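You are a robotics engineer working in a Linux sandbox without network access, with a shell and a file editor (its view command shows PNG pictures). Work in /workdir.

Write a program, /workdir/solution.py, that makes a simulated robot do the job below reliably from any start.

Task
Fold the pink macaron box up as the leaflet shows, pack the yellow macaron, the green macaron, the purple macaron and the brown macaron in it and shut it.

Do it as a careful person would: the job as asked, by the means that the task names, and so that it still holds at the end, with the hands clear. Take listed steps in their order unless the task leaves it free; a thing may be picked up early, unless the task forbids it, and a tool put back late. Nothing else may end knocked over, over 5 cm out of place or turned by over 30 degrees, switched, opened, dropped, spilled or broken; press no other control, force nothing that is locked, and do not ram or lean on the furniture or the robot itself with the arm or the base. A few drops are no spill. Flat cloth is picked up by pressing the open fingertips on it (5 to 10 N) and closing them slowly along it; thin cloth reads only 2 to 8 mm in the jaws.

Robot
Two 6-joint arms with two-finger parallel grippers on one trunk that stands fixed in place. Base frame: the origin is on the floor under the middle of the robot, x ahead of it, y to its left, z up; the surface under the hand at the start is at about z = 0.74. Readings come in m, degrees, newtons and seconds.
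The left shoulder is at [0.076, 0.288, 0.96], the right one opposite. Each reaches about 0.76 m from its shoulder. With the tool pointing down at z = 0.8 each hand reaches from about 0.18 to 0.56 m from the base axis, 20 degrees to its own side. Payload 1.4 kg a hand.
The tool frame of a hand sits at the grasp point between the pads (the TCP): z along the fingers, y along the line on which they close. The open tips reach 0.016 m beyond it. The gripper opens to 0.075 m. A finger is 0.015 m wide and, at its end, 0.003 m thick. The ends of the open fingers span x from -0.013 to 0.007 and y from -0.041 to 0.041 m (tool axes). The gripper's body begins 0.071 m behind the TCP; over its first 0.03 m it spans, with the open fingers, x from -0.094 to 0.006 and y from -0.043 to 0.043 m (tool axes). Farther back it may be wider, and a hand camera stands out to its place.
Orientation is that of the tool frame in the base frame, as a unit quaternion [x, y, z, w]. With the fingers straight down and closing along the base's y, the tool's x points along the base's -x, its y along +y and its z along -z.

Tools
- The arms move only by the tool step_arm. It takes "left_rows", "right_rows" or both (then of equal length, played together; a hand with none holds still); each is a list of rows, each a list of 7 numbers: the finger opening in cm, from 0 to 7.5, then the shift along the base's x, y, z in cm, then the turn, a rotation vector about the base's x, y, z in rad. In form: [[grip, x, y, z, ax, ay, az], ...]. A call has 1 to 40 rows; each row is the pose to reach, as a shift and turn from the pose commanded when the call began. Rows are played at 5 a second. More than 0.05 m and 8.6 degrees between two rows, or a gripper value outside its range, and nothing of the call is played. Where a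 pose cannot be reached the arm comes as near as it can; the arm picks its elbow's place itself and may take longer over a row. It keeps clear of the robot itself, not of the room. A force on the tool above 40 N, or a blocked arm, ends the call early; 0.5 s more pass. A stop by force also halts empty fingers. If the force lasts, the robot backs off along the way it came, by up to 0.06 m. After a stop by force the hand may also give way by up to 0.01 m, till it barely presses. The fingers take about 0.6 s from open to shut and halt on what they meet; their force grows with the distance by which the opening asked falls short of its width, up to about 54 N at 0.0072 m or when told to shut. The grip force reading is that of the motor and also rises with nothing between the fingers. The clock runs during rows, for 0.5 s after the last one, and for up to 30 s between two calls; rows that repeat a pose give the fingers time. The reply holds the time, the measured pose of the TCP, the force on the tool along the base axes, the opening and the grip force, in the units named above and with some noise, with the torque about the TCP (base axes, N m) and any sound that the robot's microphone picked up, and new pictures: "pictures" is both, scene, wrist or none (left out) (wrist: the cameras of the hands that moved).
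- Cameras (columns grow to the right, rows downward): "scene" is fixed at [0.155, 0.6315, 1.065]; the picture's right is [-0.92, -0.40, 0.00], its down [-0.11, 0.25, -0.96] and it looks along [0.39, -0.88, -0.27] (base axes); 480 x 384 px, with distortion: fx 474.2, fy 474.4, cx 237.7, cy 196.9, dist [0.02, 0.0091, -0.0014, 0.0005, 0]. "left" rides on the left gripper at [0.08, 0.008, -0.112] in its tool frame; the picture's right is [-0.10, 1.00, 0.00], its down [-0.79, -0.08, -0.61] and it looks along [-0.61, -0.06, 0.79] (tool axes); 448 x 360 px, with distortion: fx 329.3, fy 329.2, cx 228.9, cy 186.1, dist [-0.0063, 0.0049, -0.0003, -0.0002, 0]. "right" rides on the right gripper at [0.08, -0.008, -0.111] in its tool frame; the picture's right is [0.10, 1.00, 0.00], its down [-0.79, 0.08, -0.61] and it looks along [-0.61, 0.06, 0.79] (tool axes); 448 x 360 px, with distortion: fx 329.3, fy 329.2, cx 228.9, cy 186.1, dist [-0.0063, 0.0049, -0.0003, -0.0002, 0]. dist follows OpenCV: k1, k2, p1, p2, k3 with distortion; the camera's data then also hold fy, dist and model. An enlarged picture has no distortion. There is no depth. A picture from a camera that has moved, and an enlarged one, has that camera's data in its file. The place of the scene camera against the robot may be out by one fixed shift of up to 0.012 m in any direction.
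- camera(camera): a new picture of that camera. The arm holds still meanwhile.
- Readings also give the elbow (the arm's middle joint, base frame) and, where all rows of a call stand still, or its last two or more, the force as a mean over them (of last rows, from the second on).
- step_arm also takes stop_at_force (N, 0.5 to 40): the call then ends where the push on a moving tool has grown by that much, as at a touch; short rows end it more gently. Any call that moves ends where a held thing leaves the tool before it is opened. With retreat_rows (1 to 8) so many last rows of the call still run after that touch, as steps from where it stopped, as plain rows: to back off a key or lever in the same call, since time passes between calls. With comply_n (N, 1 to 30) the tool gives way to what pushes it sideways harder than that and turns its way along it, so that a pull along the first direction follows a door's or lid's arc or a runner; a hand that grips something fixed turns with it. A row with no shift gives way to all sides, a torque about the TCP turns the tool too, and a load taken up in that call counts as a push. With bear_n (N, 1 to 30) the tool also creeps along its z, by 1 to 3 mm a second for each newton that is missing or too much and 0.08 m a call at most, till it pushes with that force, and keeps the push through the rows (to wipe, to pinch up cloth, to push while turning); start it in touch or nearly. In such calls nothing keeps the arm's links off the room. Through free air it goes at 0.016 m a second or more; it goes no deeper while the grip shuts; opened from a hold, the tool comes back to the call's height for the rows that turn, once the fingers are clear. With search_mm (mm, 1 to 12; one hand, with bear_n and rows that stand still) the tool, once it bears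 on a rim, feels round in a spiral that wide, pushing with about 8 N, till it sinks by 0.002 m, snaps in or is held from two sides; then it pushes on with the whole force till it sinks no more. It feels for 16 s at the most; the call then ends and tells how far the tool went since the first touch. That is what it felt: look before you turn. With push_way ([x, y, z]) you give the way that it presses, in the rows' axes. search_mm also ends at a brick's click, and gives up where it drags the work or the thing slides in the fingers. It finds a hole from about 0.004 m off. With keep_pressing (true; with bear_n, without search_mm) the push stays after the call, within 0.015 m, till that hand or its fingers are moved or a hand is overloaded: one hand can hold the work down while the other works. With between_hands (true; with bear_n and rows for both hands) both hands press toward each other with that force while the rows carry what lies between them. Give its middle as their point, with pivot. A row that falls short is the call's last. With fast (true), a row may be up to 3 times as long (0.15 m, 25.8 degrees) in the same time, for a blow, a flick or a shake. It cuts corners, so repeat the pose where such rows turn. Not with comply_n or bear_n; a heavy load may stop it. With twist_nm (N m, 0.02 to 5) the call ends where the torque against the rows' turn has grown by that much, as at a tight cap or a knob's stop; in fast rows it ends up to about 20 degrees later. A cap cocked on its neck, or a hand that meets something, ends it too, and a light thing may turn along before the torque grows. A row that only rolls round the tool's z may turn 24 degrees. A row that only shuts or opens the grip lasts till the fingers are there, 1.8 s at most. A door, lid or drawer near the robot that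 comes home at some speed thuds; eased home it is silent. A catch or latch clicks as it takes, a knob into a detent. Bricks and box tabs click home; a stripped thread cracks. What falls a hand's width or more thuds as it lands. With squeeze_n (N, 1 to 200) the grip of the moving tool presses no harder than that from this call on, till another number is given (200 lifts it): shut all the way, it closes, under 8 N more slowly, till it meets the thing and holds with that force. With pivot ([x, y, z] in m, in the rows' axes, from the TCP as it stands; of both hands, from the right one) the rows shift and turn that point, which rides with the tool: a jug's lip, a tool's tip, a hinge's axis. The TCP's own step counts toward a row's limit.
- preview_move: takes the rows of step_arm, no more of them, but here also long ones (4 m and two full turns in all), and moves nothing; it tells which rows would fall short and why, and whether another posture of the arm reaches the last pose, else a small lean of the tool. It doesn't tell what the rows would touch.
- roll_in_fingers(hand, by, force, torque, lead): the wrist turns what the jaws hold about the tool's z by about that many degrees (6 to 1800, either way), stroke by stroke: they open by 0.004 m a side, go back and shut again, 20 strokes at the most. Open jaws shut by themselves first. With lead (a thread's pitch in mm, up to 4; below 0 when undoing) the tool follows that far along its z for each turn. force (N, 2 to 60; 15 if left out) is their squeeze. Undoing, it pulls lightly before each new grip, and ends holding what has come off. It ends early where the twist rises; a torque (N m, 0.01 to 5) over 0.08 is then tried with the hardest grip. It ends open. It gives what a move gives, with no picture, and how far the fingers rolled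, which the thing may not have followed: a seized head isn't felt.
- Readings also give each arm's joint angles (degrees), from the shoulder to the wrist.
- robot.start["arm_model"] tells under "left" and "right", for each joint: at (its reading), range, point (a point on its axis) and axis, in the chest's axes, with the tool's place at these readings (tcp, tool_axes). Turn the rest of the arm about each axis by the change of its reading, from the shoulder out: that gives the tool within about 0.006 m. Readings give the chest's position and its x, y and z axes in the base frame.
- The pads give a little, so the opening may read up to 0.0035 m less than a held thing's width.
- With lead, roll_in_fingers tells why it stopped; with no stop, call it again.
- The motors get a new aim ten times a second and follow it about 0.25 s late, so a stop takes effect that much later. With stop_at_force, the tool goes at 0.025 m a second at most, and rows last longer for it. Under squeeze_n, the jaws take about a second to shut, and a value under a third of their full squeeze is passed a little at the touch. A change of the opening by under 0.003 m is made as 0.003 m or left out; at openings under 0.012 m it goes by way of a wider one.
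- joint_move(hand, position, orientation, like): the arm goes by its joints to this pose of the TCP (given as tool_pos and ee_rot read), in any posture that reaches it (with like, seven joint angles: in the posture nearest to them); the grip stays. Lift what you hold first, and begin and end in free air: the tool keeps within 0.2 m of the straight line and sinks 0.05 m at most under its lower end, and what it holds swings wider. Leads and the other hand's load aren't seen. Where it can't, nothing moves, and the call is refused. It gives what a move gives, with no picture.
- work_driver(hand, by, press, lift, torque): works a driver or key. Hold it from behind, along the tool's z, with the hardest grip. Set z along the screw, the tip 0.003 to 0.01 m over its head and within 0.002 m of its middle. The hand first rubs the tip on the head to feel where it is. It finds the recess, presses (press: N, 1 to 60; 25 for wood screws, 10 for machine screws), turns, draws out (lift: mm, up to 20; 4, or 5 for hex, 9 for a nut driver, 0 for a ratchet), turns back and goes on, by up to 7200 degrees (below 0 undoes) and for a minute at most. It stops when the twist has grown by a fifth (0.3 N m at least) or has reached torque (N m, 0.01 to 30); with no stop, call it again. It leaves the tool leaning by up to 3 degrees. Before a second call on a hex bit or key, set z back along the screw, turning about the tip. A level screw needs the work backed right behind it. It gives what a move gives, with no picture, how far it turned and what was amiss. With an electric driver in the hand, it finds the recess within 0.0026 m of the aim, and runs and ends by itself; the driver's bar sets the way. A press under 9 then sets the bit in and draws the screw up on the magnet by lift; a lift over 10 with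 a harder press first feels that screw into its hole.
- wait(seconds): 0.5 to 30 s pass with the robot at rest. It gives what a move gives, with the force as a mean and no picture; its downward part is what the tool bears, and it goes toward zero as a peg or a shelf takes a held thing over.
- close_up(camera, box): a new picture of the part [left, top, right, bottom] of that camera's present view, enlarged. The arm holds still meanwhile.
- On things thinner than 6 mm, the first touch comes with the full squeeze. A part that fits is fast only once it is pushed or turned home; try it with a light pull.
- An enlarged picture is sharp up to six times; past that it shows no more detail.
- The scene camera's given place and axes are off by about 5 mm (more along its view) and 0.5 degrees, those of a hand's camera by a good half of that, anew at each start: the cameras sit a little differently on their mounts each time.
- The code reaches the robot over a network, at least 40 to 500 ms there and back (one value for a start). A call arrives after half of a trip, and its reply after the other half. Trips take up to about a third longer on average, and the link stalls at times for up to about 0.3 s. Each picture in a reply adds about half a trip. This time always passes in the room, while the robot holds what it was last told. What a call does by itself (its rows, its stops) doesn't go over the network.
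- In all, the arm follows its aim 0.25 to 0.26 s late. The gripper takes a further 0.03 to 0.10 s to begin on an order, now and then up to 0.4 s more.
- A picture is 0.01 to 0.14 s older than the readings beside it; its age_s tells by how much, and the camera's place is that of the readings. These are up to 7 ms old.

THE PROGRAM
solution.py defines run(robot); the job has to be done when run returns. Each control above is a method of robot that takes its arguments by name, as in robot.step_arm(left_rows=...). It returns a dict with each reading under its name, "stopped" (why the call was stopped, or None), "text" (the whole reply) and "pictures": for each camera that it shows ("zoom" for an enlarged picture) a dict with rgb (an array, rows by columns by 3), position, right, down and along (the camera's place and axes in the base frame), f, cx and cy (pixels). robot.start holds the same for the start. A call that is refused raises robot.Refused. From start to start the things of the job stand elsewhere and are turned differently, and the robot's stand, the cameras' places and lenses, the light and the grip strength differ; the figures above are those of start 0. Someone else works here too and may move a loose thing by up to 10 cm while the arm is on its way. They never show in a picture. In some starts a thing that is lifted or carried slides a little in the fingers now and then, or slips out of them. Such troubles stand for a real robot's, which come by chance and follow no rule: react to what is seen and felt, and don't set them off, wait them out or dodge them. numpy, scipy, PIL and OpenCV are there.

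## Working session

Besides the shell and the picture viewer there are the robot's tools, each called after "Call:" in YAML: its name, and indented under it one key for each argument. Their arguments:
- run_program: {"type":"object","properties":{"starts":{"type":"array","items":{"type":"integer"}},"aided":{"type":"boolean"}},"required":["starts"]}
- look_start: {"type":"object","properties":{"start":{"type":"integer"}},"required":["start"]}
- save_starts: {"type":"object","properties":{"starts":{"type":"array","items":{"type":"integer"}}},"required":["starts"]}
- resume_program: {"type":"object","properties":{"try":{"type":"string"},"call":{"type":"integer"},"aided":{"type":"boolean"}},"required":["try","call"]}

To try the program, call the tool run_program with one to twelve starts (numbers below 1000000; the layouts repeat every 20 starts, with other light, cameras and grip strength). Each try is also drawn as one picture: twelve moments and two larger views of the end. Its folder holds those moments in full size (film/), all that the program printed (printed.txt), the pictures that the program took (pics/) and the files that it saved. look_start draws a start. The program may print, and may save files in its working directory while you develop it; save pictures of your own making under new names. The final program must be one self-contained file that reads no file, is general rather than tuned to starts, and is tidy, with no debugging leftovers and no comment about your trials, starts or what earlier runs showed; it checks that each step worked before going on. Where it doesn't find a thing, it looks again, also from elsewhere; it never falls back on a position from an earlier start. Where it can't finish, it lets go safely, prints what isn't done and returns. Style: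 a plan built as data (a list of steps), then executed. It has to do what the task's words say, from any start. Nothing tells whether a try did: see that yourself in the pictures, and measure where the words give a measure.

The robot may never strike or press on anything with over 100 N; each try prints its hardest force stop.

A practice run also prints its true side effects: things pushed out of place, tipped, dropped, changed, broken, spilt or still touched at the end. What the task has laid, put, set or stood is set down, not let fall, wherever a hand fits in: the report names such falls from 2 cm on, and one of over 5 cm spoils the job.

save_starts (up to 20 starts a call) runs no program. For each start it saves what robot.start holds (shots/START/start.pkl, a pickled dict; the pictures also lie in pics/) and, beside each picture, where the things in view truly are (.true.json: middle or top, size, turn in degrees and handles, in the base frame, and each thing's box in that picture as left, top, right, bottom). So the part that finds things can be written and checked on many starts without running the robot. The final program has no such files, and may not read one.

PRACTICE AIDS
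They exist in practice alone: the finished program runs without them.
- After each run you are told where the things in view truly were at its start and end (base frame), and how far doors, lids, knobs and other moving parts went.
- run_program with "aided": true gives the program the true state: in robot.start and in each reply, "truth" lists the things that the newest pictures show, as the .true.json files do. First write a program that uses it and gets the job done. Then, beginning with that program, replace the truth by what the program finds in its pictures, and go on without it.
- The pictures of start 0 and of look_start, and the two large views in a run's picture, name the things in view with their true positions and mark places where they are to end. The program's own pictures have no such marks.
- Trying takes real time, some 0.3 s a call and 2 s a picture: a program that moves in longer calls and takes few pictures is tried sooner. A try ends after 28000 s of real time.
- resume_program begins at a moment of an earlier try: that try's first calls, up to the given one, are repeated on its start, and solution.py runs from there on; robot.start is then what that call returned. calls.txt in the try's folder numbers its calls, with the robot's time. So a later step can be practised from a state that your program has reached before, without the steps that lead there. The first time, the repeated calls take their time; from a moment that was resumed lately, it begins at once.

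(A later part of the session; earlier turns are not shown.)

```bash
cd /workdir; cat src/a_core.py
```

```text
"""Folds the pink macaron box, packs the four macarons and shuts it.

Lengths are in mm and angles in degrees; joint angles alone are in radians.
The world frame is the robot's base frame, raised to the table's top.
The box frame (u, v, z) lies under the middle of the box's floor: u points away
from the robot, v toward the front wall. A frame is a pair (origin, axes).
"""
import re

import cv2
import numpy as np
from scipy.ndimage import map_coordinates
from scipy.optimize import least_squares
from scipy.spatial.transform import Rotation

X, Y, Z = np.eye(3)
ORIGIN = np.zeros(3)
WORLD = (ORIGIN, np.eye(3))
DOWN = np.diag([-1., 1., -1.])
TABLE = 740.


class Trouble(Exception):
    """A step did not go as it should."""


# ---------------------------------------------------------------- geometry

def vec(*values):
    return np.array(values, float)


def cos_sin(angle):
    return np.cos(np.radians(angle)), np.sin(np.radians(angle))


def cross(a, b):
    return a[..., [1, 2, 0]] * b[..., [2, 0, 1]] - a[..., [2, 0, 1]] * b[..., [1, 2, 0]]


def exp_turn(radians):
    return cv2.Rodrigues(np.asarray(radians, float))[0]


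def log_turn(axes):
    if np.trace(axes) < 2.9999:
        return cv2.Rodrigues(axes)[0].ravel()
    return (axes - axes.T)[[2, 0, 1], [1, 2, 0]] / 2


def turn(degrees):
    """The rotation by a rotation vector in degrees."""
    return exp_turn(np.radians(degrees))


def squared(axes):
    """The rotation nearest to a rounded matrix."""
    left, _, right = np.linalg.svd(np.array(axes, float))
    return left @ right


def compose(*frames):
    origin, axes = WORLD
    for shift, rotation in frames:
        origin, axes = origin + axes @ shift, axes @ rotation
    return origin, axes


def inverse(frame):
    return -frame[1].T @ frame[0], frame[1].T


def about(point, rotation):
    return point - rotation @ point, rotation


def placed(x, y, yaw=0):
    return vec(x, y, 0), turn(yaw * Z)


def lean(yaw, to_u=0, to_v=0):
    """Tool axes: fingers down, turned by yaw, the wrist leaning toward +u and +v."""
    return turn([-to_v, to_u, 0]) @ turn(yaw * Z) @ DOWN


# ---------------------------------------------------------------- the arms

JOINTS = [0, 1, 3, 4, 5, 6]
LINK_MASSES = vec(0, 1.47, .98, .47, .4, .65)
USUAL_TORQUES = vec(0, 8, 4.7, 0, 0, 0)
SERVO_GIVE = 1 / vec(350, 350, 300, 25, 22, 12)
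SERVO_LAG = np.radians([.08, .28, .16, .46, .43, .55])
JOINT_FRICTION = vec(.49, 0, .84, .2, .165, .115)
TORQUE_NOISE = vec(.4, .6, .6, .15, .13, .1)
FINGERTIP = vec(0, 0, 16)

# An arm's errors: joint offsets, sag per N m, shift and tilt of its base, shift and tilt of its camera.
OFFSET, SAG, BASE_SHIFT, BASE_TILT, CAMERA_SHIFT, CAMERA_TILT = (
    slice(0, 6), slice(6, 12), slice(12, 15), slice(15, 18), slice(18, 21), slice(21, 24))
USUAL_ERRORS = np.r_[np.zeros(6), 0, .05, 0, .55, 1.35, 0, np.zeros(12)]
ERROR_SPREAD = np.r_[1.5, 1.5, 1.5, 4, 4, 4, 1e-3, .05, .05, .25, .4, 1e-3,
                     10, 10, 6, .8, .8, .5, 2.5, 2.5, 2.5, .35, .35, .35]


class Chain:
    """An arm's kinematics as its motors read them."""

    def __init__(self, model, chest):
        self.rest = np.radians(np.array(model['at'])[JOINTS])
        self.points = (np.array(model['point'])[JOINTS] + chest) * 1000
        self.axes = np.array(model['axis'])[JOINTS]
        self.axes /= np.linalg.norm(self.axes, axis=1)[:, None]
        self.tool = (np.array(model['tcp']) + chest) * 1000, squared(np.array(model['tool_axes']).T)

    def forward(self, q):
        """The tool's place and axes, and a point and the direction of each joint's axis."""
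        shift, rotation = WORLD
        points, axes = [], []
        for point, axis, angle in zip(self.points, self.axes, q - self.rest):
            points.append(rotation @ point + shift)
            axes.append(rotation @ axis)
            step = exp_turn(axis * angle)
            shift, rotation = shift + rotation @ (point - step @ point), rotation @ step
        return rotation @ self.tool[0] + shift, rotation @ self.tool[1], np.array(points), np.array(axes)

    def solve(self, place, rotation, q):
        for _ in range(40):
            now, turned, points, axes = self.forward(q)
            miss = np.r_[place - now, 150 * log_turn(rotation @ turned.T)]
            if abs(miss).max() < .01:
                break
            jacobian = np.vstack([cross(axes, now - points).T, 150 * axes.T])
            step = np.linalg.solve(jacobian.T @ jacobian + np.eye(6), jacobian.T @ miss)
            q = q + step * min(1, .4 / max(abs(step).max(), 1e-9))
        return q

    def gravity(self, q):
        """The torques of the arm's own weight about its joints."""
        _, rotation, p, axes = self.forward(q)
        centres = np.array([p[0], *(p[1:4] + p[2:5]) / 2, p[5], p[5] + 30 * rotation[:, 2]])
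        masses = np.cumsum(LINK_MASSES[::-1])[::-1]
        levers = np.cumsum((LINK_MASSES[:, None] * centres)[::-1], 0)[::-1] - masses[:, None] * p
        return (cross(levers, -9.81e-3 * Z) * axes).sum(1)


class Arm:
    """One arm: its errors, its readings and its last command.

    Poses are those of the point `tip` of the tool, in the frame `frame`.
    """

    def __init__(self, name, start):
        self.name = name
        self.side = 1 if name == 'left' else -1
        self.chain = Chain(start['arm_model'][name], np.array(start['chest position']))
        self.errors = USUAL_ERRORS.copy()
        self.frame, self.tip = WORLD, FINGERTIP
        self.read(start)
        self.mount = compose(inverse(self.chain.forward(self.q)[:2]), camera_frame(start['pictures'][name]))
        self.white = np.ones(3)
        self.grip = self.width
        self.settle(self.q)

    def read(self, reply):
        def reading(key):
            return np.array(reply[f'{self.name}_{key}'], float)
        self.q = self.chain.solve(reading('tool_pos') * 1000, Rotation.from_quat(reading('ee_rot')).as_matrix(),
                                  np.radians(reading('joint angles')[JOINTS]))
        self.force = reading('mean force' if f'{self.name}_mean force' in reply else 'force')
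        self.moment = reading('moment')
        self.width = float(reading('grip_width')) * 1000

    def settle(self, q):
        """Notes that the arm is now commanded to stay at q."""
        self.aim = self.sent = q
        self.way, self.push = np.zeros(6), ORIGIN

    def bend(self, errors, torques):
        return np.radians(errors[OFFSET] + errors[SAG] * (torques - USUAL_TORQUES))

    def base(self, errors):
        """The frame of the readings, in the world."""
        return compose((errors[BASE_SHIFT] - TABLE * Z, np.eye(3)),
                       about(self.chain.points[0], turn(errors[BASE_TILT])))

    def tool(self, q, errors=None, torques=None):
        """Where the tool truly is in the world."""
        errors = self.errors if errors is None else errors
        torques = self.chain.gravity(q) if torques is None else torques
        return compose(self.base(errors), self.chain.forward(q + self.bend(errors, torques))[:2])

    def lens(self, errors):
        """Where the camera truly is in the tool's frame."""
        return compose(self.mount, (errors[CAMERA_SHIFT], turn(errors[CAMERA_TILT])))

    def pose(self, q):
        place, axes = compose(inverse(self.frame), self.tool(q))
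        return place + axes @ self.tip, axes

    def at(self):
        return self.pose(self.q)[0]

    def aimed(self):
        return self.pose(self.aim)[0]

    def solve(self, place, axes, q):
        """The readings at which the tip truly has this pose."""
        goal = compose(inverse(self.base(self.errors)), self.frame, (place - axes @ self.tip, axes))
        offset = np.radians(self.errors[OFFSET])
        true = self.chain.solve(*goal, q + offset)
        return true - self.bend(self.errors, self.chain.gravity(true - offset))

    def levers(self, q):
        """Joint torques per newton at the tip."""
        place, rotation, points, axes = self.chain.forward(q)
        return cross(axes, place + rotation @ self.tip - points) @ self.base(self.errors)[1].T @ self.frame[1] / 1000

    def give(self, q, push):
        """How far the joints yield when the tip pushes with this force."""
        return (SERVO_GIVE + abs(np.radians(self.errors[SAG]))) * (self.levers(q) @ push)

    def torques(self):
        place, _, points, axes = self.chain.forward(self.q)
        return -(cross(axes, place - points) @ self.force / 1000 + axes @ self.moment)

    def felt(self):
        """The force with which the tip pushes, and where the tip then is."""
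        levers = self.levers(self.q)
        push = np.linalg.lstsq(levers / TORQUE_NOISE[:, None],
                               (self.torques() - JOINT_FRICTION * self.way) / TORQUE_NOISE, rcond=None)[0]
        return push, self.pose(self.q - abs(np.radians(self.errors[SAG])) * (levers @ push))[0]

    def route(self, stops, step, angle):
        """Joint commands along stops (place, axes, opening, push); what a stop leaves out stays, but for the push."""
        rows = []
        q, way, grip, push = self.aim, self.way, self.grip, self.push
        place, axes = self.pose(q)
        for stop in stops:
            to_place, to_axes, to_grip, to_push = (
                old if new is None else np.array(new, float)
                for old, new in zip((place, axes, grip, ORIGIN), (*stop, None, None, None)))
            swing = log_turn(to_axes @ axes.T)
            count = max(1, int(np.ceil(max(np.linalg.norm(to_place - place) / step,
                                           np.degrees(np.linalg.norm(swing)) / angle,
                                           np.linalg.norm(to_push - push) / 4) - .01)))
            for k in np.arange(1, count + 1) / count:
                last, q = q, self.solve(place + (to_place - place) * k, exp_turn(swing * k) @ axes, q)
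                way = np.clip(way + (q - last) / np.radians(.04), -1, 1)
                force = push + (to_push - push) * k
                rows.append(dict(aim=q, way=way, push=force, grip=float(grip + (to_grip - grip) * k),
                                 sent=q + SERVO_LAG * way + self.give(q, force)))
            place, axes, grip, push = to_place, to_axes, to_grip, to_push
        return rows

    def row_count(self, first, second):
        """Into how many rows the way between two commands has to be cut."""
        (a, a_axes), (b, b_axes) = self.chain.forward(first)[:2], self.chain.forward(second)[:2]
        swing = np.degrees(np.linalg.norm(log_turn(b_axes @ a_axes.T)))
        return int(np.ceil(max(np.linalg.norm(b - a) / 46, swing / 8.2, 1)))

    def encode(self, rows):
        """Rows as step_arm takes them."""
        place, axes = self.chain.forward(self.sent)[:2]
        poses = [self.chain.forward(row['sent'])[:2] for row in rows]
        return [[float(np.clip(row['grip'], 0, 75)) / 10, *((p - place) / 10).tolist(), *log_turn(r @ axes.T).tolist()]
                for row, (p, r) in zip(rows, poses)]


class Hands:
    """Moves the two arms and takes their pictures."""

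    def __init__(self, robot):
        self.robot = robot
        self.left, self.right = self.arms = Arm('left', robot.start), Arm('right', robot.start)
        self.heard = ''

    def other(self, arm):
        return self.right if arm is self.left else self.left

    def call(self, control, **arguments):
        reply = getattr(self.robot, control)(**arguments)
        if 'left_tool_pos' in reply:
            for arm in self.arms:
                arm.read(reply)
        self.heard += ''.join(re.findall(r'heard:.*', reply['text']))
        return reply

    def move(self, arm, *stops, **options):
        self.move_both({arm: stops}, **options)

    def move_both(self, stops, step=25, angle=7, hold=1, **options):
        """Leads each arm along its stops, with at most `step` and `angle` to a row."""
        routes = {arm: arm.route(its_stops, step, angle) for arm, its_stops in stops.items()}
        length = max(map(len, routes.values())) + hold
        rows = {arm: [] for arm in routes}
        for i in range(length):
            ends = {arm: (rows[arm][-1]['sent'] if i else arm.sent, route[min(i, len(route) - 1)])
                    for arm, route in routes.items()}
            count = max(arm.row_count(first, row['sent']) for arm, (first, row) in ends.items())
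            for arm, (first, row) in ends.items():
                rows[arm] += blend(first, row, count)
        self.play(rows, options)

    def play(self, rows, options):
        restarts = 0
        while any(rows.values()):
            reply = self.call('step_arm', **{f'{arm.name}_rows': arm.encode(rows[arm][:40]) for arm in rows}, **options)
            if reply['stopped']:
                for arm in self.arms:
                    arm.settle(arm.q)
                restarts += 1
                if 'left the tool' not in reply['text'] or restarts > 3:
                    raise Trouble(f"the move was stopped: {reply['stopped']}")
                done = int(re.search(r'stopped in row (\d+)', reply['text']).group(1)) - 1
                rows = {arm: blend(arm.q, rows[arm][done], 4) + rows[arm][done + 1:] for arm in rows}
                continue
            for arm in rows:
                vars(arm).update(rows[arm][:40][-1])
            if 'short' in reply['text']:
                for arm in rows:
                    arm.settle(arm.q)
                raise Trouble('a pose was out of reach')
            rows = {arm: rows[arm][40:] for arm in rows}

    def swing(self, arm, place, axes):
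        """Moves an arm by its joints through free air; this also makes its command exactly known."""
        q = arm.solve(np.array(place, float), axes, arm.q)
        place, axes = arm.chain.forward(q)[:2]
        self.call('joint_move', hand=arm.name, position=(place / 1000).tolist(),
                  orientation=Rotation.from_matrix(axes).as_quat().tolist(),
                  like=np.insert(np.degrees(q), 2, 0).tolist())
        arm.settle(q)

    def look(self, arm):
        return View(arm, self.call('camera', camera=arm.name)['pictures'][arm.name])


def blend(first, row, count):
    return [dict(row, sent=first + (row['sent'] - first) * k / count) for k in range(1, count + 1)]


def camera_frame(picture):
    return np.array(picture['position']) * 1000, squared(np.c_[picture['right'], picture['down'], picture['along']])
```

```bash
cd /workdir; cat src/b_vision.py
```

```text
# ---------------------------------------------------------------- the card

class Panel:
    """A flat part of the card, with the crease that joins it to its parent."""

    def __init__(self, parent, crease, outward, corners, cut):
        self.parent, self.crease, self.axis = parent, vec(*crease, 1.5), vec(outward[1], -outward[0], 0)
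        self.corners = np.c_[np.array(corners, float), np.full(len(corners), 1.5)]
        sides = np.roll(self.corners, -1, 0) - self.corners
        lengths = np.linalg.norm(sides, axis=1)
        self.normals = cross(sides, Z) / lengths[:, None]
        self.normals *= np.sign(self.normals[0] @ (self.corners[0] - self.corners.mean(0)))
        self.reach = (self.normals * self.corners).sum(1)
        marks = [(i, along) for i, length in enumerate(lengths) if length > 9
                 for along in np.linspace(3, length - 3, max(2, int(length / 4))) / length]
        self.marks = np.array([self.corners[i] + along * sides[i] for i, along in marks])
        self.mark_normals = self.normals[[i for i, _ in marks]]
        self.mark_cut = np.array([cut[i] == 'x' for i, _ in marks])


def card_panels():
    """The blank; 'x' marks an edge that is cut, '-' one that is creased."""
    def band(width, v, end_width, end_v):
        return [(-width, v), (width, v), (end_width, end_v), (-end_width, end_v)]
    panels = {
        'floor': Panel(None, (0, 0), (0, 1), band(71.5, -76.5, 71.5, 76.5), '----'),
        'front': Panel('floor', (0, 76.5), (0, 1), band(71.5, 76.5, 71.5, 124.6), '-x-x'),
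        'ridge': Panel('front', (0, 124.6), (0, 1), band(68, 124.6, 68, 131.4), '----'),
        'inner': Panel('ridge', (0, 131.4), (0, 1), band(68, 131.4, 64.5, 176), '-x-x'),
        'back': Panel('floor', (0, -76.5), (0, -1), band(71.5, -76.5, 71.5, -124.7), '-x-x'),
        'lid': Panel('back', (0, -124.7), (0, -1), band(67.3, -124.7, 67.3, -267.8), '----'),
        'flap': Panel('lid', (0, -267.8), (0, -1), band(61.5, -267.8, 50.5, -307.5), '-xxx')}
    for side, s in (('far', 1), ('near', -1)):
        def mirrored(corners, t=1):
            return [(s * u, t * v) for u, v in corners]
        panels[side] = Panel('floor', (s * 71.5, 0), (s, 0),
                             mirrored([(71.5, -73), (119.5, -73), (119.5, 73), (71.5, 73)]), '-x--')
        for end, t in (('front', 1), ('back', -1)):
            panels[f'{side} {end} ear'] = Panel(side, (0, t * 73), (0, t), mirrored(
                [(74.5, 73), (118, 73), (118, 113), (107, 131), (74.5, 131)], t), '-xxxx')
        panels[f'{side} wing'] = Panel('lid', (s * 67.2, 0), (s, 0), mirrored(
            [(67.3, -132.5), (79, -137.5), (90, -147), (99, -160), (106, -175), (106, -246), (67.3, -262)]), 'xxxxxx-')
        panels[f'{side} tab'] = Panel('inner', (0, 176), (0, 1), mirrored(
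            [(22, 176), (55, 176), (54, 179), (23, 179)]), '--x-')
    return panels


PANELS = card_panels()


def box_frame(state):
    """A state holds the box's x, y and yaw, the angle of each crease, and z, roll and pitch where it is lifted."""
    return (vec(state['x'], state['y'], state.get('z', 0)),
            turn(state['yaw'] * Z) @ turn([state.get('roll', 0), state.get('pitch', 0), 0]))


def panel_frames(state, frame=WORLD):
    frames = {None: frame}
    for name, panel in PANELS.items():
        frames[name] = frames[panel.parent]
        if state.get(name):
            frames[name] = compose(frames[name], about(panel.crease, turn(state[name] * panel.axis)))
    del frames[None]
    return frames


# ---------------------------------------------------------------- seeing

PINK = vec(1, -1.55, .55)


def white_of(pictures):
    """The table's colour in these pictures of one camera."""
    pixels = np.vstack([cv2.GaussianBlur(p['rgb'].astype('f4'), (0, 0), 1.5)[::4, ::4].reshape(-1, 3) for p in pictures])
    light = pixels.mean(1)
    bright = (pixels.max(1) < 250) & (light > .6 * np.percentile(light, 95))
    colours = pixels[bright] / light[bright, None]
    pink = colours @ PINK
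    return np.median(colours[abs(pink - np.percentile(pink, 15)) < .05], 0)


class View:
    """A picture of a hand's camera, with the camera's true place."""
    SHRINK = 4

    def __init__(self, arm, picture):
        self.arm, self.picture = arm, picture
        self.q = arm.chain.solve(*compose(camera_frame(picture), inverse(arm.mount)), arm.q)
        self.torques = arm.chain.gravity(self.q)
        self.camera = self.camera_with(arm.errors)
        rgb = cv2.GaussianBlur(picture['rgb'].astype('f4'), (0, 0), .6) / arm.white
        self.light, self.pink = rgb.mean(2), rgb @ PINK
        smooth = cv2.GaussianBlur(rgb, (0, 0), .9)
        self.colour = smooth / (smooth.mean(2, keepdims=True) + 5)
        red, green, blue = self.colour.transpose(2, 0, 1)
        self.card = (self.colour @ PINK > .2) & (red > blue + .08) & (blue > green - .06)
        self.level = np.percentile(np.where(self.card, self.light / .7, self.light), 88)
        self.dark = (self.light < .42 * self.level) & ~self.card
        votes = np.where(self.card, 1, np.where(self.dark, 0, -1)).astype('f4')
        self.votes = cv2.resize(votes, None, fx=1 / self.SHRINK, fy=1 / self.SHRINK, interpolation=cv2.INTER_AREA)

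    def camera_with(self, errors):
        return compose(self.arm.tool(self.q, errors, self.torques), self.arm.lens(errors))

    def pixels(self, points):
        """Pixels of points given in the camera's frame."""
        lens = self.picture
        flat = np.clip(points[..., :2] / np.maximum(points[..., 2:], 10), -3, 3)
        x, y = flat[..., 0], flat[..., 1]
        k1, k2, p1, p2, _ = lens.get('dist', np.zeros(5))
        r = np.minimum(x * x + y * y, 1.5)
        gain = 1 + r * (k1 + r * k2)
        return np.stack([lens['cx'] + lens['f'] * (x * gain + 2 * p1 * x * y + p2 * (r + 2 * x * x)),
                         lens['cy'] + lens.get('fy', lens['f']) * (y * gain + p1 * (r + 2 * y * y) + 2 * p2 * x * y)], -1)

    def project(self, points):
        return self.pixels((points - self.camera[0]) @ self.camera[1])

    def ground(self, pixels, height):
        """The points at this height that the pixels show."""
        lens = self.picture
        rays = np.c_[(pixels - (lens['cx'], lens['cy'])) / lens['f'], np.ones(len(pixels))] @ self.camera[1].T
        return self.camera[0] + rays * (height - self.camera[0][2]) / rays[:, 2:]

    def cover(self, corners):
        """A small mask of the card, from the corners of all its panels in the world."""
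        points = np.round(((self.project(corners) + .5) / self.SHRINK - .5) * 8).astype('i4')
        mask = np.zeros(self.votes.shape, 'u1')
        for polygon in CORNER_SLICES:
            cv2.fillConvexPoly(mask, points[polygon], 1, shift=3)
        return mask

    def outline(self, frames):
        """The marks of the card where pink has to end in this picture: panel, point on it, pixel, outward normal."""
        eye = self.camera[0]
        names, local, points, outward, beyond, bare = [], [], [], [], [], []
        for name, (origin, axes) in frames.items():
            panel = PANELS[name]
            marks = panel.marks + 1.5 * np.sign((eye - origin) @ axes[:, 2] - 1.5) * Z
            world, normals = marks @ axes.T + origin, panel.mark_normals @ axes.T
            here = self.project(world)
            along = self.project(world + cross(normals, axes[:, 2])) - here
            across = along[:, ::-1] * (1, -1) / (np.linalg.norm(along, axis=1)[:, None] + 1e-9)
            spread = ((self.project(world + normals) - here) * across).sum(1)
            across *= np.sign(spread)[:, None]
            edge = ((self.project((2 * panel.marks - marks) @ axes.T + origin) - here) * across).sum(1)
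            keep = (abs(spread) > .2) & ((world - eye) @ self.camera[1][:, 2] > 30)
            names += [name] * keep.sum()
            local.append(marks[keep])
            points.append(world[keep])
            outward.append(across[keep])
            beyond.append((here + 4 * across)[keep])
            bare.append((panel.mark_cut & (edge > 2))[keep])
        names, (local, points, outward, beyond, bare) = np.array(names), map(np.concatenate, (local, points, outward, beyond, bare))
        pixels = self.project(points)
        rays = np.c_[(beyond - (self.picture['cx'], self.picture['cy'])) / self.picture['f'], np.ones(len(beyond))] @ self.camera[1].T
        keep = ((pixels > 3) & (pixels < vec(*self.light.shape[::-1]) - 4)).all(1)
        for name, (origin, axes) in frames.items():
            panel, start = PANELS[name], (eye - origin) @ axes
            for towards, margin in ((points - eye, 1.5), (rays, .5)):
                towards = towards @ axes
                share = (1.5 - start[2]) / (towards[:, 2] + 1e-9)
                hit = (share > 0) & ((start + towards * share[:, None]) @ panel.normals.T < panel.reach + margin).all(1)
                keep &= ~(hit & (names != name) & (share < .985 if margin > 1 else ~bare))
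        return names[keep], local[keep], pixels[keep], outward[keep]

    def edges(self, pixels, normals, reach):
        """Where the pink ends along each normal, whether it does so, and whether something dark hides the place."""
        steps = np.arange(-reach - 3, reach + 3.01, .5)
        line = pixels[:, None] + normals[:, None] * steps[:, None]
        pink, light, card, dark = (map_coordinates(image, [line[..., 1], line[..., 0]], order=1, mode='nearest')
                                   for image in (self.pink, self.light, self.card * 1., self.dark * 1.))
        drop = (pink[:, 3:-9] - pink[:, 9:-3]) * card[:, 1:-11]
        best = np.argmax(drop * (1 - .4 * abs(steps[6:-6]) / reach), 1)
        window = np.arange(len(pixels))[:, None], best[:, None] + np.arange(13)
        high, low = pink[window][:, :4].mean(1), pink[window][:, 8:].min(1)
        share = np.clip((pink[window][:, 2:11] - low[:, None]) / np.maximum(high - low, 1)[:, None], 0, 1)
        offsets = steps[best + 2] + (np.minimum.accumulate(share, 1).sum(1) - .5) * .5
        found = (high > 8) & (low < .5 * high) & (card[window][:, 1] > .5) & (light[window][:, 9:].max(1) > .7 * light[window][:, 1])
        middle = len(steps) // 2
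        return pixels + normals * offsets[:, None], found, dark[:, middle + 2:middle + 7].min(1) > .5


CORNER_ENDS = np.cumsum([0] + [len(panel.corners) for panel in PANELS.values()])
CORNER_SLICES = [slice(a, b) for a, b in zip(CORNER_ENDS, CORNER_ENDS[1:])]


def corners_of(state):
    """The corners of all panels in the box's frame."""
    return np.vstack([PANELS[name].corners @ axes.T + origin for name, (origin, axes) in panel_frames(state).items()])


def overlap(views, state, corners=None):
    """How well the card in this state covers the pink of the views, and nothing else."""
    origin, axes = box_frame(state)
    corners = (corners_of(state) if corners is None else corners) @ axes.T + origin
    return sum(float((view.cover(corners) * view.votes).sum()) for view in views)


def search(views, state, reach, swing):
    """The place within reach and swing of the state's at which the card covers the pink best."""
    corners = corners_of(state)
    for step, turn_step, count, turn_count in ((20, 9, round(reach / 20), round(swing / 9)), (8, 4, 2, 2), (3, 1.5, 2, 2)):
        span, turns = range(-count, count + 1), range(-turn_count, turn_count + 1)
        state = max((dict(state, x=state['x'] + i * step, y=state['y'] + j * step, yaw=state['yaw'] + k * turn_step)
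                     for i in span for j in span for k in turns), key=lambda s: overlap(views, s, corners))
    return state


class Fit:
    """The state that puts the card's edges on those of the views.

    `spreads` names the parts of the state that may change, and by about how much.
    `matched` gives for each panel how many of its marks lie on an edge, and how many ought to.
    """

    def __init__(self, views, state, spreads, reaches=(10, 5, 3)):
        keys, scale = list(spreads), vec(*spreads.values())
        first, change = vec(*(state.get(key, 0) for key in keys)), np.zeros(len(keys))

        def state_at(change):
            return dict(state, **dict(zip(keys, first + change * scale)))

        def misses(change):
            now = state_at(change)
            frames = panel_frames(now, box_frame(now))
            return np.concatenate([((view.project(local @ frames[name][1].T + frames[name][0]) - edges) * normals).sum(1)
                                   for view, name, local, edges, normals in pairs] + [change])

        for reach in reaches:
            pairs, self.matched = [], {name: np.zeros(2) for name in PANELS}
            frames = panel_frames(state_at(change), box_frame(state_at(change)))
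            for view in views:
                names, local, pixels, normals = view.outline(frames)
                edges, found, hidden = view.edges(pixels, normals, reach)
                close = found & (np.linalg.norm(edges - pixels, axis=1) < 2)
                for name in np.unique(names):
                    own = names == name
                    self.matched[name] += (own & close).sum(), (own & (close | ~hidden)).sum()
                    pairs.append((view, name, local[own & found], edges[own & found], normals[own & found]))
            soft = max(.6, reach / 5)
            for _ in range(3):
                miss = misses(change)
                jacobian = np.transpose([misses(change + 1e-3 * step) - miss for step in np.eye(len(keys))]) / 1e-3
                weights = np.r_[1 / (1 + (miss[:-len(keys)] / soft) ** 2) / 3, np.ones(len(keys))]
                self.information = jacobian.T @ (jacobian * weights[:, None])
                change = change - np.linalg.solve(self.information, jacobian.T @ (miss * weights))
        self.state = state_at(change)
        self.doubt = dict(zip(keys, np.sqrt(np.diag(np.linalg.inv(self.information))) * scale))
        self.information = (self.information - np.eye(len(keys))) / np.outer(scale, scale)
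        self.count, expected = sum(self.matched.values())
        self.share = self.count / max(expected, 1)
```

```bash
cd /workdir/dev; cat lib2.py ops.py pan.py
```

```text
import numpy as np, cv2, pickle, re
from scipy.spatial.transform import Rotation as Rot
np.set_printoptions(precision=1,suppress=True,linewidth=170)
DOWN=np.diag([-1.,1.,-1.]); J=[0,1,3,4,5,6]
def rv(v):
    t=np.sqrt(v[0]**2+v[1]**2+v[2]**2)
    if t<1e-12: return np.eye(3)
    K=np.array([[0,-v[2],v[1]],[v[2],0,-v[0]],[-v[1],v[0],0]])/t; return np.eye(3)+np.sin(t)*K+(1-np.cos(t))*K@K
def Rx(d): return rv([np.radians(d),0,0])
def Ry(d): return rv([0,np.radians(d),0])
def Rz(d): return rv([0,0,np.radians(d)])
def logR(R): return cv2.Rodrigues(R)[0].ravel() if np.trace(R)<2.9999 else np.array([R[2,1]-R[1,2],R[0,2]-R[2,0],R[1,0]-R[0,1]])/2
def ori(yaw,lu=0,lv=0):
    "hand's top leans to +u by lu, to +v by lv"
    return rv(np.radians([-lv,lu,0]))@Rz(yaw)@DOWN
def cross(a,b): return np.stack([a[...,1]*b[...,2]-a[...,2]*b[...,1],a[...,2]*b[...,0]-a[...,0]*b[...,2],a[...,0]*b[...,1]-a[...,1]*b[...,0]],-1)
class Chain:
    def __init__(s,m,chest=(0,0,0.96)):
        s.at=np.radians(np.array(m['at'])[J]); s.pt=(np.array(m['point'])[J]+chest)*1000; s.ax=np.array(m['axis'])[J]; s.ax/=np.linalg.norm(s.ax,axis=1)[:,None]
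        s.tcp=(np.array(m['tcp'])+chest)*1000; u,_,v=np.linalg.svd(np.array(m['tool_axes']).T); s.R=u@v
        s.lim=np.radians(np.array(m['range'])[J])
    def fk(s,q):
        R=np.eye(3);t=np.zeros(3);P=[];A=[]
        for p,a,d in zip(s.pt,s.ax,q-s.at):
            P.append(R@p+t);A.append(R@a); E=rv(a*d); t=t+R@(p-E@p); R=R@E
        return R@s.tcp+t,R@s.R,np.array(P),np.array(A)
    def ik(s,p,R,q):
        q=np.array(q,float)
        for _ in range(40):
            t,Q,P,A=s.fk(q); e=np.r_[p-t,logR(R@Q.T)*150]
            if abs(e).max()<1e-2: break
            Jm=np.vstack([cross(A,t-P).T,A.T*150]); d=np.linalg.solve(Jm.T@Jm+np.eye(6),Jm.T@e); q+=d*min(1,0.4/abs(d).max())
        return q
    def grav(s,q):
        t,R,P,A=s.fk(q)
        C=np.array([P[0],(P[1]+P[2])/2,(P[2]+P[3])/2,(P[3]+P[4])/2,P[5],P[5]+R[:,2]*30]); m=np.array([0,1.47,.98,.47,.4,.65])
        M=np.cumsum(m[::-1])[::-1]; S=np.cumsum((m[:,None]*C)[::-1],0)[::-1]-M[:,None]*P
        return (cross(S,np.array([0,0,-9.81e-3]))*A).sum(1)
G0=np.array([0,8,4.7,0,0,0])

SERVO=1/np.array([350,350,300,25,22,12.]); PLAY=np.radians([.08,.28,.16,.46,.43,.55])
class Arm:
    def __init__(s,name,start,cal):
        s.h=name; s.ch=Chain(cal['model'][name]); s.__dict__.update(cal[name]); s.read(start)
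        s.g=start[name+'_grip_width']*1000; s.tip=np.array([0,0,16.]); s.reset(s.q); s.frame=(np.zeros(3),np.eye(3))
    def reset(s,q): s.qd=s.qc=q; s.sgn=np.zeros(6); s.f=np.zeros(3)
    def read(s,r):
        s.p=np.array(r[s.h+'_tool_pos'])*1000; s.R=Rot.from_quat(r[s.h+'_ee_rot']).as_matrix(); s.F=np.array(r.get(s.h+'_mean force',r[s.h+'_force'])); s.M=np.array(r[s.h+'_moment'])
        s.q=s.ch.ik(s.p,s.R,np.radians(np.array(r[s.h+'_joint angles'])[J])); s.w=r[s.h+'_grip_width']*1000
    def dq(s,q): return s.off+s.sag*(s.ch.grav(q)-G0)
    def base(s): return s.Bt+s.BR@s.frame[0],s.BR@s.frame[1]
    def true(s,q,tip=None):
        Bt,BR=s.base(); t,R,_,_=s.ch.fk(q+s.dq(q)); R=BR.T@R
        return BR.T@(t-Bt)+R@(s.tip if tip is None else tip),R
    def solve(s,p,R,q):
        Bt,BR=s.base(); qt=s.ch.ik(Bt+BR@(p-R@s.tip),BR@R,q+s.off)
        return qt-s.dq(qt-s.off)
    def give(s,q,f):
        t,R,P,A=s.ch.fk(q); return (SERVO+abs(s.sag))*(cross(A,t+R@s.tip-P)@(s.base()[1]@f))/1000
    def load(s):
        t,R,P,A=s.ch.fk(s.q); return -(cross(A[1],t-P[1])@s.F/1000+A[1]@s.M)
    def felt(s):
        "force the tip exerts, and where the tip then is"
        t,R,P,A=s.ch.fk(s.q); tau=-(cross(A,t-P)@s.F/1000+A@s.M); Jt=cross(A,t+R@s.tip-P)@s.base()[1]/1000
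        w=1/np.array([.4,.6,.6,.15,.13,.1]); f=np.linalg.lstsq(Jt*w[:,None],(tau-FRIC*s.sgn)*w,rcond=None)[0]
        return f,s.true(s.q-abs(s.sag)*(Jt@f))[0],tau
FRIC=np.array([.49,0,.84,.2,.165,.115])
class Short(Exception): pass
class Bot:
    def __init__(s,robot,cal):
        s.robot=robot; s.r=robot.start; s.log=[]; s.n=0; s.truth={}; s.note(s.r); s.scene=cal['scene']; s.cal=cal
        s.L=Arm('left',s.r,cal); s.R=Arm('right',s.r,cal); s.arms={'L':s.L,'R':s.R}; s.frame=(np.zeros(3),np.eye(3)); s.states={}; s.mem={}
        if STATE:
            st=pickle.loads(STATE); s.n=st['n']; s.frame=s.L.frame=s.R.frame=st['frame']; s.truth=dict(st['truth'],**s.truth); s.mem=st['mem']
            for h in 'LR': s.arms[h].__dict__.update(st[h])
    def stash(s):
        import copy
        s.states[s.n]=copy.deepcopy(dict(n=s.n,frame=s.frame,truth=s.truth,mem=s.mem,**{h:{k:getattr(a,k) for k in('qd','qc','sgn','f','g','tip')} for h,a in s.arms.items()}))
    def note(s,r):
        s.fresh={}
        for t in r.get('truth') or []: k=t['name'].replace('pink macaron box','').strip() or 'box'; s.truth[k]=s.fresh[k]=t
    def call(s,name,**kw):
        s.stash(); r=getattr(s.robot,name)(**kw); s.n+=1
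        if 'left_tool_pos' in r:
            s.r=r; s.L.read(r); s.R.read(r)
        s.note(r)
        ex=[l for l in r['text'].split('\n') if l and not l.startswith(('t:','left_','right_','chest','left joints','right joints','stops so far'))]
        if ex and name not in('camera','close_up'): print('   !',s.n,' | '.join(ex)[:260])
        return r
    def plan(s,a,pts,step,ang):
        lim=None;out=[];q=a.qd;(p,R),g,f,sg=a.true(q),a.g,a.f,a.sgn
        for w in pts:
            w=list(w)+[None]*3
            P=p if w[0] is None else np.array(w[0],float); Q=R if w[1] is None else w[1]; G=g if w[2] is None else w[2]; F=np.zeros(3) if w[3] is None else np.array(w[3],float); d=logR(Q@R.T)
            n=max(1,int(np.ceil(max(np.linalg.norm(P-p)/step,np.degrees(np.linalg.norm(d))/ang,np.linalg.norm(F-f)/4)-1e-2)))
            for i in range(1,n+1):
                k=i/n; qn=a.solve(p+(P-p)*k,rv(d*k)@R,q); sg=np.clip(sg+(qn-q)/np.radians(.04),-1,1); q=qn; fk=f+(F-f)*k
                out.append(dict(qd=q,sgn=sg,f=fk,g=g+(G-g)*k,qc=q+PLAY*sg+a.give(q,fk)))
                if (q<a.ch.lim[:,0]).any() or (q>a.ch.lim[:,1]).any(): lim=q
            p,R,g,f=P,Q,G,F
        if lim is not None: print('LIMIT',a.h,np.degrees(lim))
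        return out
    def go(s,step=25,ang=7,hold=1,**kw):
        paths={s.arms[h]:s.plan(s.arms[h],kw.pop(h),step,ang) for h in 'LR' if h in kw}
        n=max(len(v) for v in paths.values())+hold
        for v in paths.values(): v+=[v[-1]]*(n-len(v))
        fine={a:[] for a in paths}
        for i in range(n):
            m=1
            for a,v in paths.items():
                (p,R),(P,Q)=a.ch.fk(v[i-1]['qc'] if i else a.qc)[:2],a.ch.fk(v[i]['qc'])[:2]; m=max(m,int(np.ceil(max(np.linalg.norm(P-p)/46,np.degrees(np.linalg.norm(logR(Q@R.T)))/8.2))))
            for a,v in paths.items():
                q=v[i-1]['qc'] if i else a.qc; fine[a]+=[dict(v[i],qc=q+(v[i]['qc']-q)*k/m) for k in range(1,m+1)]
        paths=fine; n=len(fine[a]); i=0; tries=0
        while i<n:
            args={}
            for a,v in paths.items():
                cp,cR=a.ch.fk(a.qc)[:2]; T=[a.ch.fk(x['qc'])[:2] for x in v[i:i+40]]
                args[a.h+'_rows']=[[float(np.clip(x['g'],0,75))/10,*((p-cp)/10).tolist(),*logR(R@cR.T).tolist()] for (p,R),x in zip(T,v[i:i+40])]
            r=s.call('step_arm',**args,**kw)
            if r['stopped'] and 'left the tool' in r['text'] and tries<3:
                tries+=1; i+=int(re.search(r'stopped in row (\d+)',r['text']).group(1))-1
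                for a in s.arms.values():
                    if a not in paths: a.reset(a.q); continue
                    a.qc=a.q; x=paths[a][i]; paths[a]=[dict(x,qc=a.q+(x['qc']-a.q)*k) for k in(.25,.5,.75)]+paths[a][i:]
                n+=3-i; i=0
                continue
            for a,v in paths.items():
                a.__dict__.update(v[i:i+40][-1])
                if 'short' in r['text']: a.reset(a.q)
            if r['stopped']: s.L.reset(s.L.q); s.R.reset(s.R.q); raise Short
            if 'short' in r['text']: raise Short
            i+=40
        return r
    def jump(s,h,p,R):
        a=s.arms[h]; q=a.solve(np.array(p,float),R,a.q); t,Q=a.ch.fk(q)[:2]
        s.call('joint_move',hand=a.h,position=(t/1000).tolist(),orientation=Rot.from_matrix(Q).as_quat().tolist(),like=np.insert(np.degrees(q),2,0).tolist())
        a.reset(q)
    def at(s,h): a=s.arms[h]; return a.true(a.q)[0]
    def cmd(s,h): a=s.arms[h]; return a.true(a.qd)[0]
    def say(s,h,tag=''):
        for k in h:
            a=s.arms[k]; f,p,_=a.felt(); print(s.n,tag,k,'at',p,'off',p-s.cmd(k),'f',f,'ff',a.f,'w %.0f'%a.w)
    def keep(s,cam,pic,tag):
        s.log.append(dict(tag=tag,n=s.n,cam=cam,pic=pic,q={a.h:a.q for a in s.arms.values()},read={k:v for k,v in s.r.items() if k not in('pictures','text')},truth=dict(s.truth))); return pic
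    def snap(s,cam,tag=''): return s.keep(cam,s.call('camera',camera=cam)['pictures'][cam],tag)
    def see(s,P=(0,0,30),size=300,tag=''):
        c=s.scene; d=(s.cal['Bt']+s.cal['BR']@(s.frame[0]+s.frame[1]@np.array(P,float)))/1000-c['position']; z=d@c['along']; u=c['cx']+c['f']*(d@c['right'])/z; v=c['cy']+c['f']*(d@c['down'])/z
        W,H=480,384; w=min(W,size/1000*c['f']/z); hh=w*H/W
        u=np.clip(u,w/2,W-w/2); v=np.clip(v,hh/2,H-hh/2)
        s.keep('zoom',s.call('close_up',camera='scene',box=[int(x) for x in(u-w/2,v-hh/2,u+w/2,v+hh/2)])['pictures']['zoom'],tag)
        s.angles(tag)
    def pose(s):
        M={'box':(0,0),'back wall':(0,-76.5),'front wall':(0,76.5),'left side':(71.5,0),'right side':(-71.5,0)}
        k=[n for n in M if n in s.fresh]
        if len(k)<3: return None
        X=np.array([M[n] for n in k],float); Y=np.array([(s.cal['BR'].T@(np.array(s.fresh[n].get('pivot',s.fresh[n]['centre']))*1000-s.cal['Bt']))[:2] for n in k])
        x,y=X-X.mean(0),Y-Y.mean(0); R=Rz(np.degrees(np.arctan2((x[:,0]*y[:,1]-x[:,1]*y[:,0]).sum(),(x*y).sum())))
        return np.r_[Y.mean(0)-R[:2,:2]@X.mean(0),0],R
    def locate(s):
        s.call('camera',camera='scene'); s.frame=s.L.frame=s.R.frame=s.pose() or s.frame
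    def angles(s,tag=''):
        p=s.pose(); o='' if p is None else 'box %.0f %.0f %.1f'%(*(s.frame[1].T@(p[0]-s.frame[0]))[:2],np.degrees(logR(p[1]@s.frame[1].T)[2]))
        print('  ',s.n,tag,o,'tilt',s.truth['box']['tilt'],' '.join(''.join(w[0] for w in k.split())+('=' if k in s.fresh else '~')+'%.0f'%t['now'] for k,t in s.truth.items() if 'now' in t and abs(t['now'])>0.6))
    def save(s): s.stash(); pickle.dump(s.log,open('log.pkl','wb')); pickle.dump(s.states,open('states.pkl','wb'))
def run(robot):
    b=Bot(robot,CAL)
    try: main(b)
    except (Short,robot.Refused) as e: print(e); print('SHORT'); b.say('LR'); b.see()
    finally: b.save()
def touch(b,h,start,step=1.2):
    p=np.array(start,float); a=b.arms[h]; b.go(**{h:[(p+[0,0,2],)]},step=6); b.go(**{h:[(p,)]},step=1); zs=[b.at(h)[2]]; T=[a.load()]
    for i in range(10):
        p=p-[0,0,step]; b.go(**{h:[(p,)]},step=1,hold=2); zs.append(b.at(h)[2]); T.append(a.load())
        if T[-1]>1.5: break
    print('touch',h,np.array(zs),np.array(T),'cmd',p[2].round(1)); return zs[-1]
def hold(b,h,uv,R,z=3,f=14):
    b.arms[h].tip=np.array([0,0,16.]); b.go(**{h:[((*uv,z+25),R,0)]}); z0=touch(b,h,(*uv,z+6))
    b.go(**{h:[((*uv,z0),R,0,(0,0,-f))]}); b.say(h,'hold')
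def letgo(b,h,up=30):
    p=b.cmd(h); b.go(**{h:[(p,),(p+[0,0,3],),(p+[0,0,up],)]},step=12)
def tipshot(b,a,tag,w=70):
    c=np.array([80,8 if a.h=='left' else -8,-112.]); s=1 if a.h=='left' else -1
    Rc=np.array([[-.1*s,1,0],[-.79,-.08*s,-.61],[-.61,-.06*s,.79]]); d=Rc@(a.tip-c); u,v=np.clip(229+329*d[0]/d[2],w/2,448-w/2),np.clip(186+329*d[1]/d[2],w*.4,360-w*.4)
    b.keep('zoom',b.call('close_up',camera=a.h,box=[int(x) for x in(u-w/2,v-w*.4,u+w/2,v+w*.4)])['pictures']['zoom'],tag)
def meet(b,h,edge,n,push=3.5,hov=2.0):
    edge=np.array([*edge[:2],0.]); n=np.array([*n[:2],0.]); a=b.arms[h]
    z0=touch(b,h,edge-5*n+[0,0,7]); zc=z0+hov; log=[]
    for d,f in((-5,0),(-2,0),(1,0),(1,push*.5),(1,push)):
        for k in range(3):
            b.go(**{h:[(edge+d*n+[0,0,zc],None,None,f*n)]},step=1.5); e=b.at(h)[2]-z0-hov; log.append('%.1f/%.1f'%((b.at(h)-edge)@n,e+hov)); zc-=.6*e
            if abs(e)<.7: break
    print('meet',' '.join(log))
    b.go(**{h:[(edge+n+[0,0,zc-3],None,None,push*n)]},step=1,hold=2); b.say(h,'seated')
    return z0,zc
Z=np.array([0,0,1.])
def cs(t): return np.cos(np.radians(t)),np.sin(np.radians(t))
def other(h): return 'R' if h=='L' else 'L'
def ang(b,h,name,w=140):
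    if type(b.robot).__name__=='Fake': return 10
    if name=='front':
        tipshot(b,b.arms[h],name,400); x=[b.truth[k]['now'] for k in('front wall','wall top','inner wall')]; print('    front',x); return round(sum(x),1)
    tipshot(b,b.arms[h],name,w); return b.truth[name]['now']
def track(b,h,pts,step=3,gain=.8,lim=(30,30,6),d=None,talk=False):
    a=b.arms[h]; d=np.zeros(3) if d is None else d
    for p,*w in pts:
        b.go(**{h:[(p+d,*w)]},step=step); f,q,_=a.felt(); d=np.clip(d+gain*(p-q),-np.array(lim),lim)
        if talk: print('     track',q,'err',q-p,'f',f)
    return d
def pry(b,h,name,c,n,R,O,tip,push=16,top=34,hf=29):
    a=b.arms[h]; k=other(h); H=b.cmd(k); c=np.array([*c,0.]); n=np.array([*n,0.]); a.tip=np.array(tip,float)
    b.go(**{h:[(c+(R+7)*n+85*Z,O,75),(c+(R+7)*n+25*Z,)]})
    for att in range(3):
        z0,zc=meet(b,h,c+R*n,-n,3)
        def arc(z,f=push): S=z/R; C=np.sqrt(1-S*S); return (c+(R-1)*C*n+(z0+z)*Z,O,75,-f*C*n+(-f*S+np.interp(z,[0,14],[-3,push*.25]))*Z)
        b.go(**{h:[arc(0)],k:[(H,None,None,push*.45*n-hf*Z)]},hold=2)
        b.go(**{h:[arc(z) for z in np.r_[np.arange(.4,6,.4),np.arange(6,R*cs(top)[1],1.2)]]},step=3); m=ang(b,h,name); b.say(h+k,m)
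        b.go(**{h:[arc(R*cs(top)[1],0),(c+(R+13)*n+R*.5*Z,),(c+(R+9)*n+(z0+4)*Z,),(c+(R+4)*n+(z0+2.5)*Z,)],k:[(H,None,None,-hf*Z)]},step=6); r=ang(b,h,name); print('pry',name,m,r)
        if r>5: break
    else: raise Short
    b.mem['z0']=z0
def under(b,h,name,c,n,R,f=8,lam=7):
    c=np.array([*c,0.]); n=np.array([*n,0.]); z0=b.mem['z0']; Cl,Sl=cs(lam)
    def u(t,d,k): C,S=cs(t); return (c+(R*C+1.5*S-d*Sl)*n+(z0+1.5+R*S-1.5*C-d*Cl)*Z,None,None,-f*k*n+f*k*.3*C*Z)
    b.go(**{h:[(c+(R-2.5)*n+(z0+2.5)*Z,None,None,-f*.6*n)]},step=2)
    b.go(**{h:[u(t,d*R/48,k) for t,d,k in((15,6,.9),(22,7,1),(30,8,1),(42,10,1),(58,12,.8))]},step=3); b.say(h,ang(b,h,name))
def over(b,h,name,c,n,r,ts,f,back=True):
    c=np.array([*c,0.]); n=np.array([*n,0.]); z0=b.mem['z0']
    def p(t,r,f): C,S=cs(t); return (c+(r*C+1.5*S)*n+(z0+1.5+r*S-1.5*C)*Z,None,None,f*(-S*n+C*Z))
    track(b,h,[p(t,r,np.interp(t,[130,150],[f,f+3])) for t in ts],talk=True); b.say(h,ang(b,h,name))
    if back: b.go(**{h:[p(t,r+2,0) for t in ts[::-1] if t>85]+[(c+12*n+(r+40)*Z,)]},step=8); b.see(tag=name)
HOLD={'R':((-12,-20),ori(0,-12,-28)),'L':((-12,20),ori(0,-12,28))}
def pin(b,h):
    uv,O=HOLD[h]; b.locate(); b.arms[h].tip=np.array([0,0,16.]); b.go(**{h:[((*uv,90),O,0)]}); hold(b,h,uv,O,f=26); b.locate()
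def away(b,h):
    s=1 if h=='L' else -1; p=b.cmd(h); b.go(**{h:[(p,),(p+[0,0,3],)]},step=12); b.arms[h].tip=np.array([0,0,16.]); p=b.cmd(h); b.go(**{h:[((*p[:2],max(p[2],100)),),((0,s*130,150),ori(0))]})
def start(b): b.jump('L',(60,120,150),ori(-90)); b.jump('R',(0,-130,150),ori(0))
def side(b,s,V=35):
    name='left side' if s>0 else 'right side'; c=(s*71.5,V); n=(s,0); b.locate()
    pry(b,'L',name,c,n,48,ori(-90,s*7,30),(7,s*37.5,16)); under(b,'L',name,c,n,48); over(b,'L',name,c,n,38,(75,95,115,132,144,153,160,162),5)
def drag(b,h,d):
    H=b.cmd(h); d=np.array([*d,0.]); b.go(**{h:[(H,None,None,-8*Z),(H+d,None,None,5*d/np.linalg.norm(d)-8*Z),(H+d,None,None,-8*Z)]},step=4); b.see(tag='drag'); letgo(b,h,20)
def ear(b,h,s,end=140):
    w=1 if h=='L' else -1; name=('left ' if s>0 else 'right ')+('front' if w>0 else 'back')+' ear'; a=b.arms[h]; b.locate(); a.tip=np.array([0,0,16.]); c=np.array([s*71.5,w*73,0])
    def P(e,z=None,f=2):
        I=lambda x,y:np.interp(e,x,y); C,S=cs(e); d=np.array([-s*S,w*C,0]); m=np.array([s*C,w*S,0]); g=I([-30,30],[60,30])
        O=Rz(s*w*I([-10,30],[0,38]))@ori(-90*w,s*8,28*w)
        return (c+(z or I([40,70],[12,30]))*Z+50*d+2*m-O@[0,s*w*g/2,0],O,g,-f*m)
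    b.go(**{h:[((*b.cmd(h)[:2],max(b.cmd(h)[2],90)),),P(-55,90,0),P(-55,f=0)]})
    b.go(**{h:[P(e) for e in range(-45,76,15)]},step=5); b.say(h,ang(b,h,name,200))
    O=ori(-90*w,0,28*w)
    def Q(ui,uo,v,z=33,f=0): return ((s*(ui+uo)/2,w*v,z),O,uo-ui,(0,-w*f,0))
    b.go(**{h:[P(45,32,0),P(30,70,0),Q(62,92,125,70),Q(62,92,125)]},step=12); b.say(h,ang(b,h,name,200))
    b.go(**{h:[Q(48,88,112,f=1),Q(35,86,95,f=2),Q(33,86,78,f=2)]},step=5); b.say(h,ang(b,h,name,200))
    b.go(**{h:[Q(33,83,64,f=2),Q(37,77,53,f=2),Q(47,72,46,f=1)]},step=4,hold=3); b.say(h,ang(b,h,name,200))
    b.angles(); b.go(**{h:[Q(12,72,46),Q(12,72,52,75)]},step=8); b.see(tag=name)
def front(b):
    b.locate(); pry(b,'L','front',(0,127),(0,1),49,ori(0,-10,7),(7,37.5,16),top=52)
def front2(b):
    h='L'; z0=b.mem['z0']
    def P(t,r,d,f): C,S=cs(t); return (np.array([0,76.5+r*C,z0+r*S-d]),None,None,(0,-f,f*.3*C))
    b.go(L=[((0,173,z0+2.5),None,None,(0,-3,0))],step=2)
    b.go(L=[P(t,r,d,f) for t,r,d,f in((12,98,7,4),(25,96,10,4),(45,94,13,4),(65,93,14,3.5))],step=3); b.say('L',ang(b,h,'front'))
    b.go(L=[P(t,93,14,3) for t in(80,90)],step=3); b.say('L',ang(b,h,'front')); b.see((0,70,50))
    b.go(L=[P(t,93,14,0) for t in(75,60)]+[((0,150,90),),((0,150,110),)],step=10); ang(b,h,'front')
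def front3(b):
    h='L'; b.L.tip=np.array([0,0,16.]); O=ori(0,-5,0); b.locate()
    def Q(vi,vo,z,f=(0,0)): return (np.array([-10,(vi+vo)/2,z]),O,vo-vi,(0,*f))
    def T(t,vo,f):
        C,S=cs(t); c,s=cs(t/2); v=76.5-6.8*s-33*S+1.5*C+np.interp(t,[60,100],[3,0]); return Q(v,max(v,vo),49.6+6.8*c+33*C+1.5*S,(-f*C,-f*S))
    b.go(L=[Q(150,150,105),Q(150,150,62),Q(125,125,68,(-2,0)),Q(100,100,80,(-3,0)),T(10,0,3)],step=6); b.say('L',ang(b,h,'front')); d=None
    for t,vo,f in((35,70,5),(60,85,6),(85,88,6),(105,88,6),(120,84,5),(135,80,4),(150,78,2),(165,78,1)):
        d=track(b,h,[T(t,vo,f)],d=d,lim=(0,12,4)); b.say('L',(t,ang(b,h,'front')))
        if t in(85,135): b.see((0,60,40),220)
    b.go(L=[Q(70,77,17)],step=2,hold=4); b.say('L',ang(b,h,'front')); b.see((0,60,40),220)
    b.go(L=[Q(73,73,17)],step=2,hold=4); b.say('L',ang(b,h,'front'))
    b.go(L=[Q(60,86,17),Q(60,86,75)],step=8); ang(b,h,'front'); b.see((0,60,40),220)
def play(b,steps):
    for i,(f,*a) in enumerate(steps):
        if i<b.mem.get('next',0): continue
        b.mem['next']=i; print('== step',i,f.__name__,a[:1],'at call',b.n); f(b,*a)
    b.mem['next']=len(steps); print('== end at call',b.n)
PANEL={'far':(None,(71.5,0),(1,0)),'near':(None,(-71.5,0),(-1,0)),'back':(None,(0,-76.5),(0,-1)),'lid':('back',(0,-124.7),(0,-1)),'flap':('lid',(0,-267.8),(0,-1)),
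 'far wing':('lid',(67.2,0),(1,0)),'near wing':('lid',(-67.2,0),(-1,0))}
def mul(A,B): return A[0]+A[1]@B[0],A[1]@B[1]
def about(p,R): p=np.array(p,float); return p-R@p,R
def panel(name,A):
    if name is None: return np.zeros(3),np.eye(3)
    par,c,n=PANEL[name]; return mul(panel(par,A),about((*c,1.5),rv(np.radians(A.get(name,0))*np.array([n[1],-n[0],0]))))
def tilt(t): T=about((0,78,0),Rx(-t)); return T[0]+[0,0,min(t,3)],T[1]
END=np.array([[-1,0,0],[0,0,1],[0,1,0.]]).T
def on(name,A,t,u,v,g,turn=0,f=0,up=0,fn=0):
    p,R=mul(tilt(t),mul(panel(name,A),(np.array([u,v,1.5+up]),END@Rz(turn)))); return p,R,g,-f*R[:,2]+fn*R[:,1]
def wall(t,g=0): return (*mul(tilt(t),(np.array([0,73,20.]),DOWN)),g)
```

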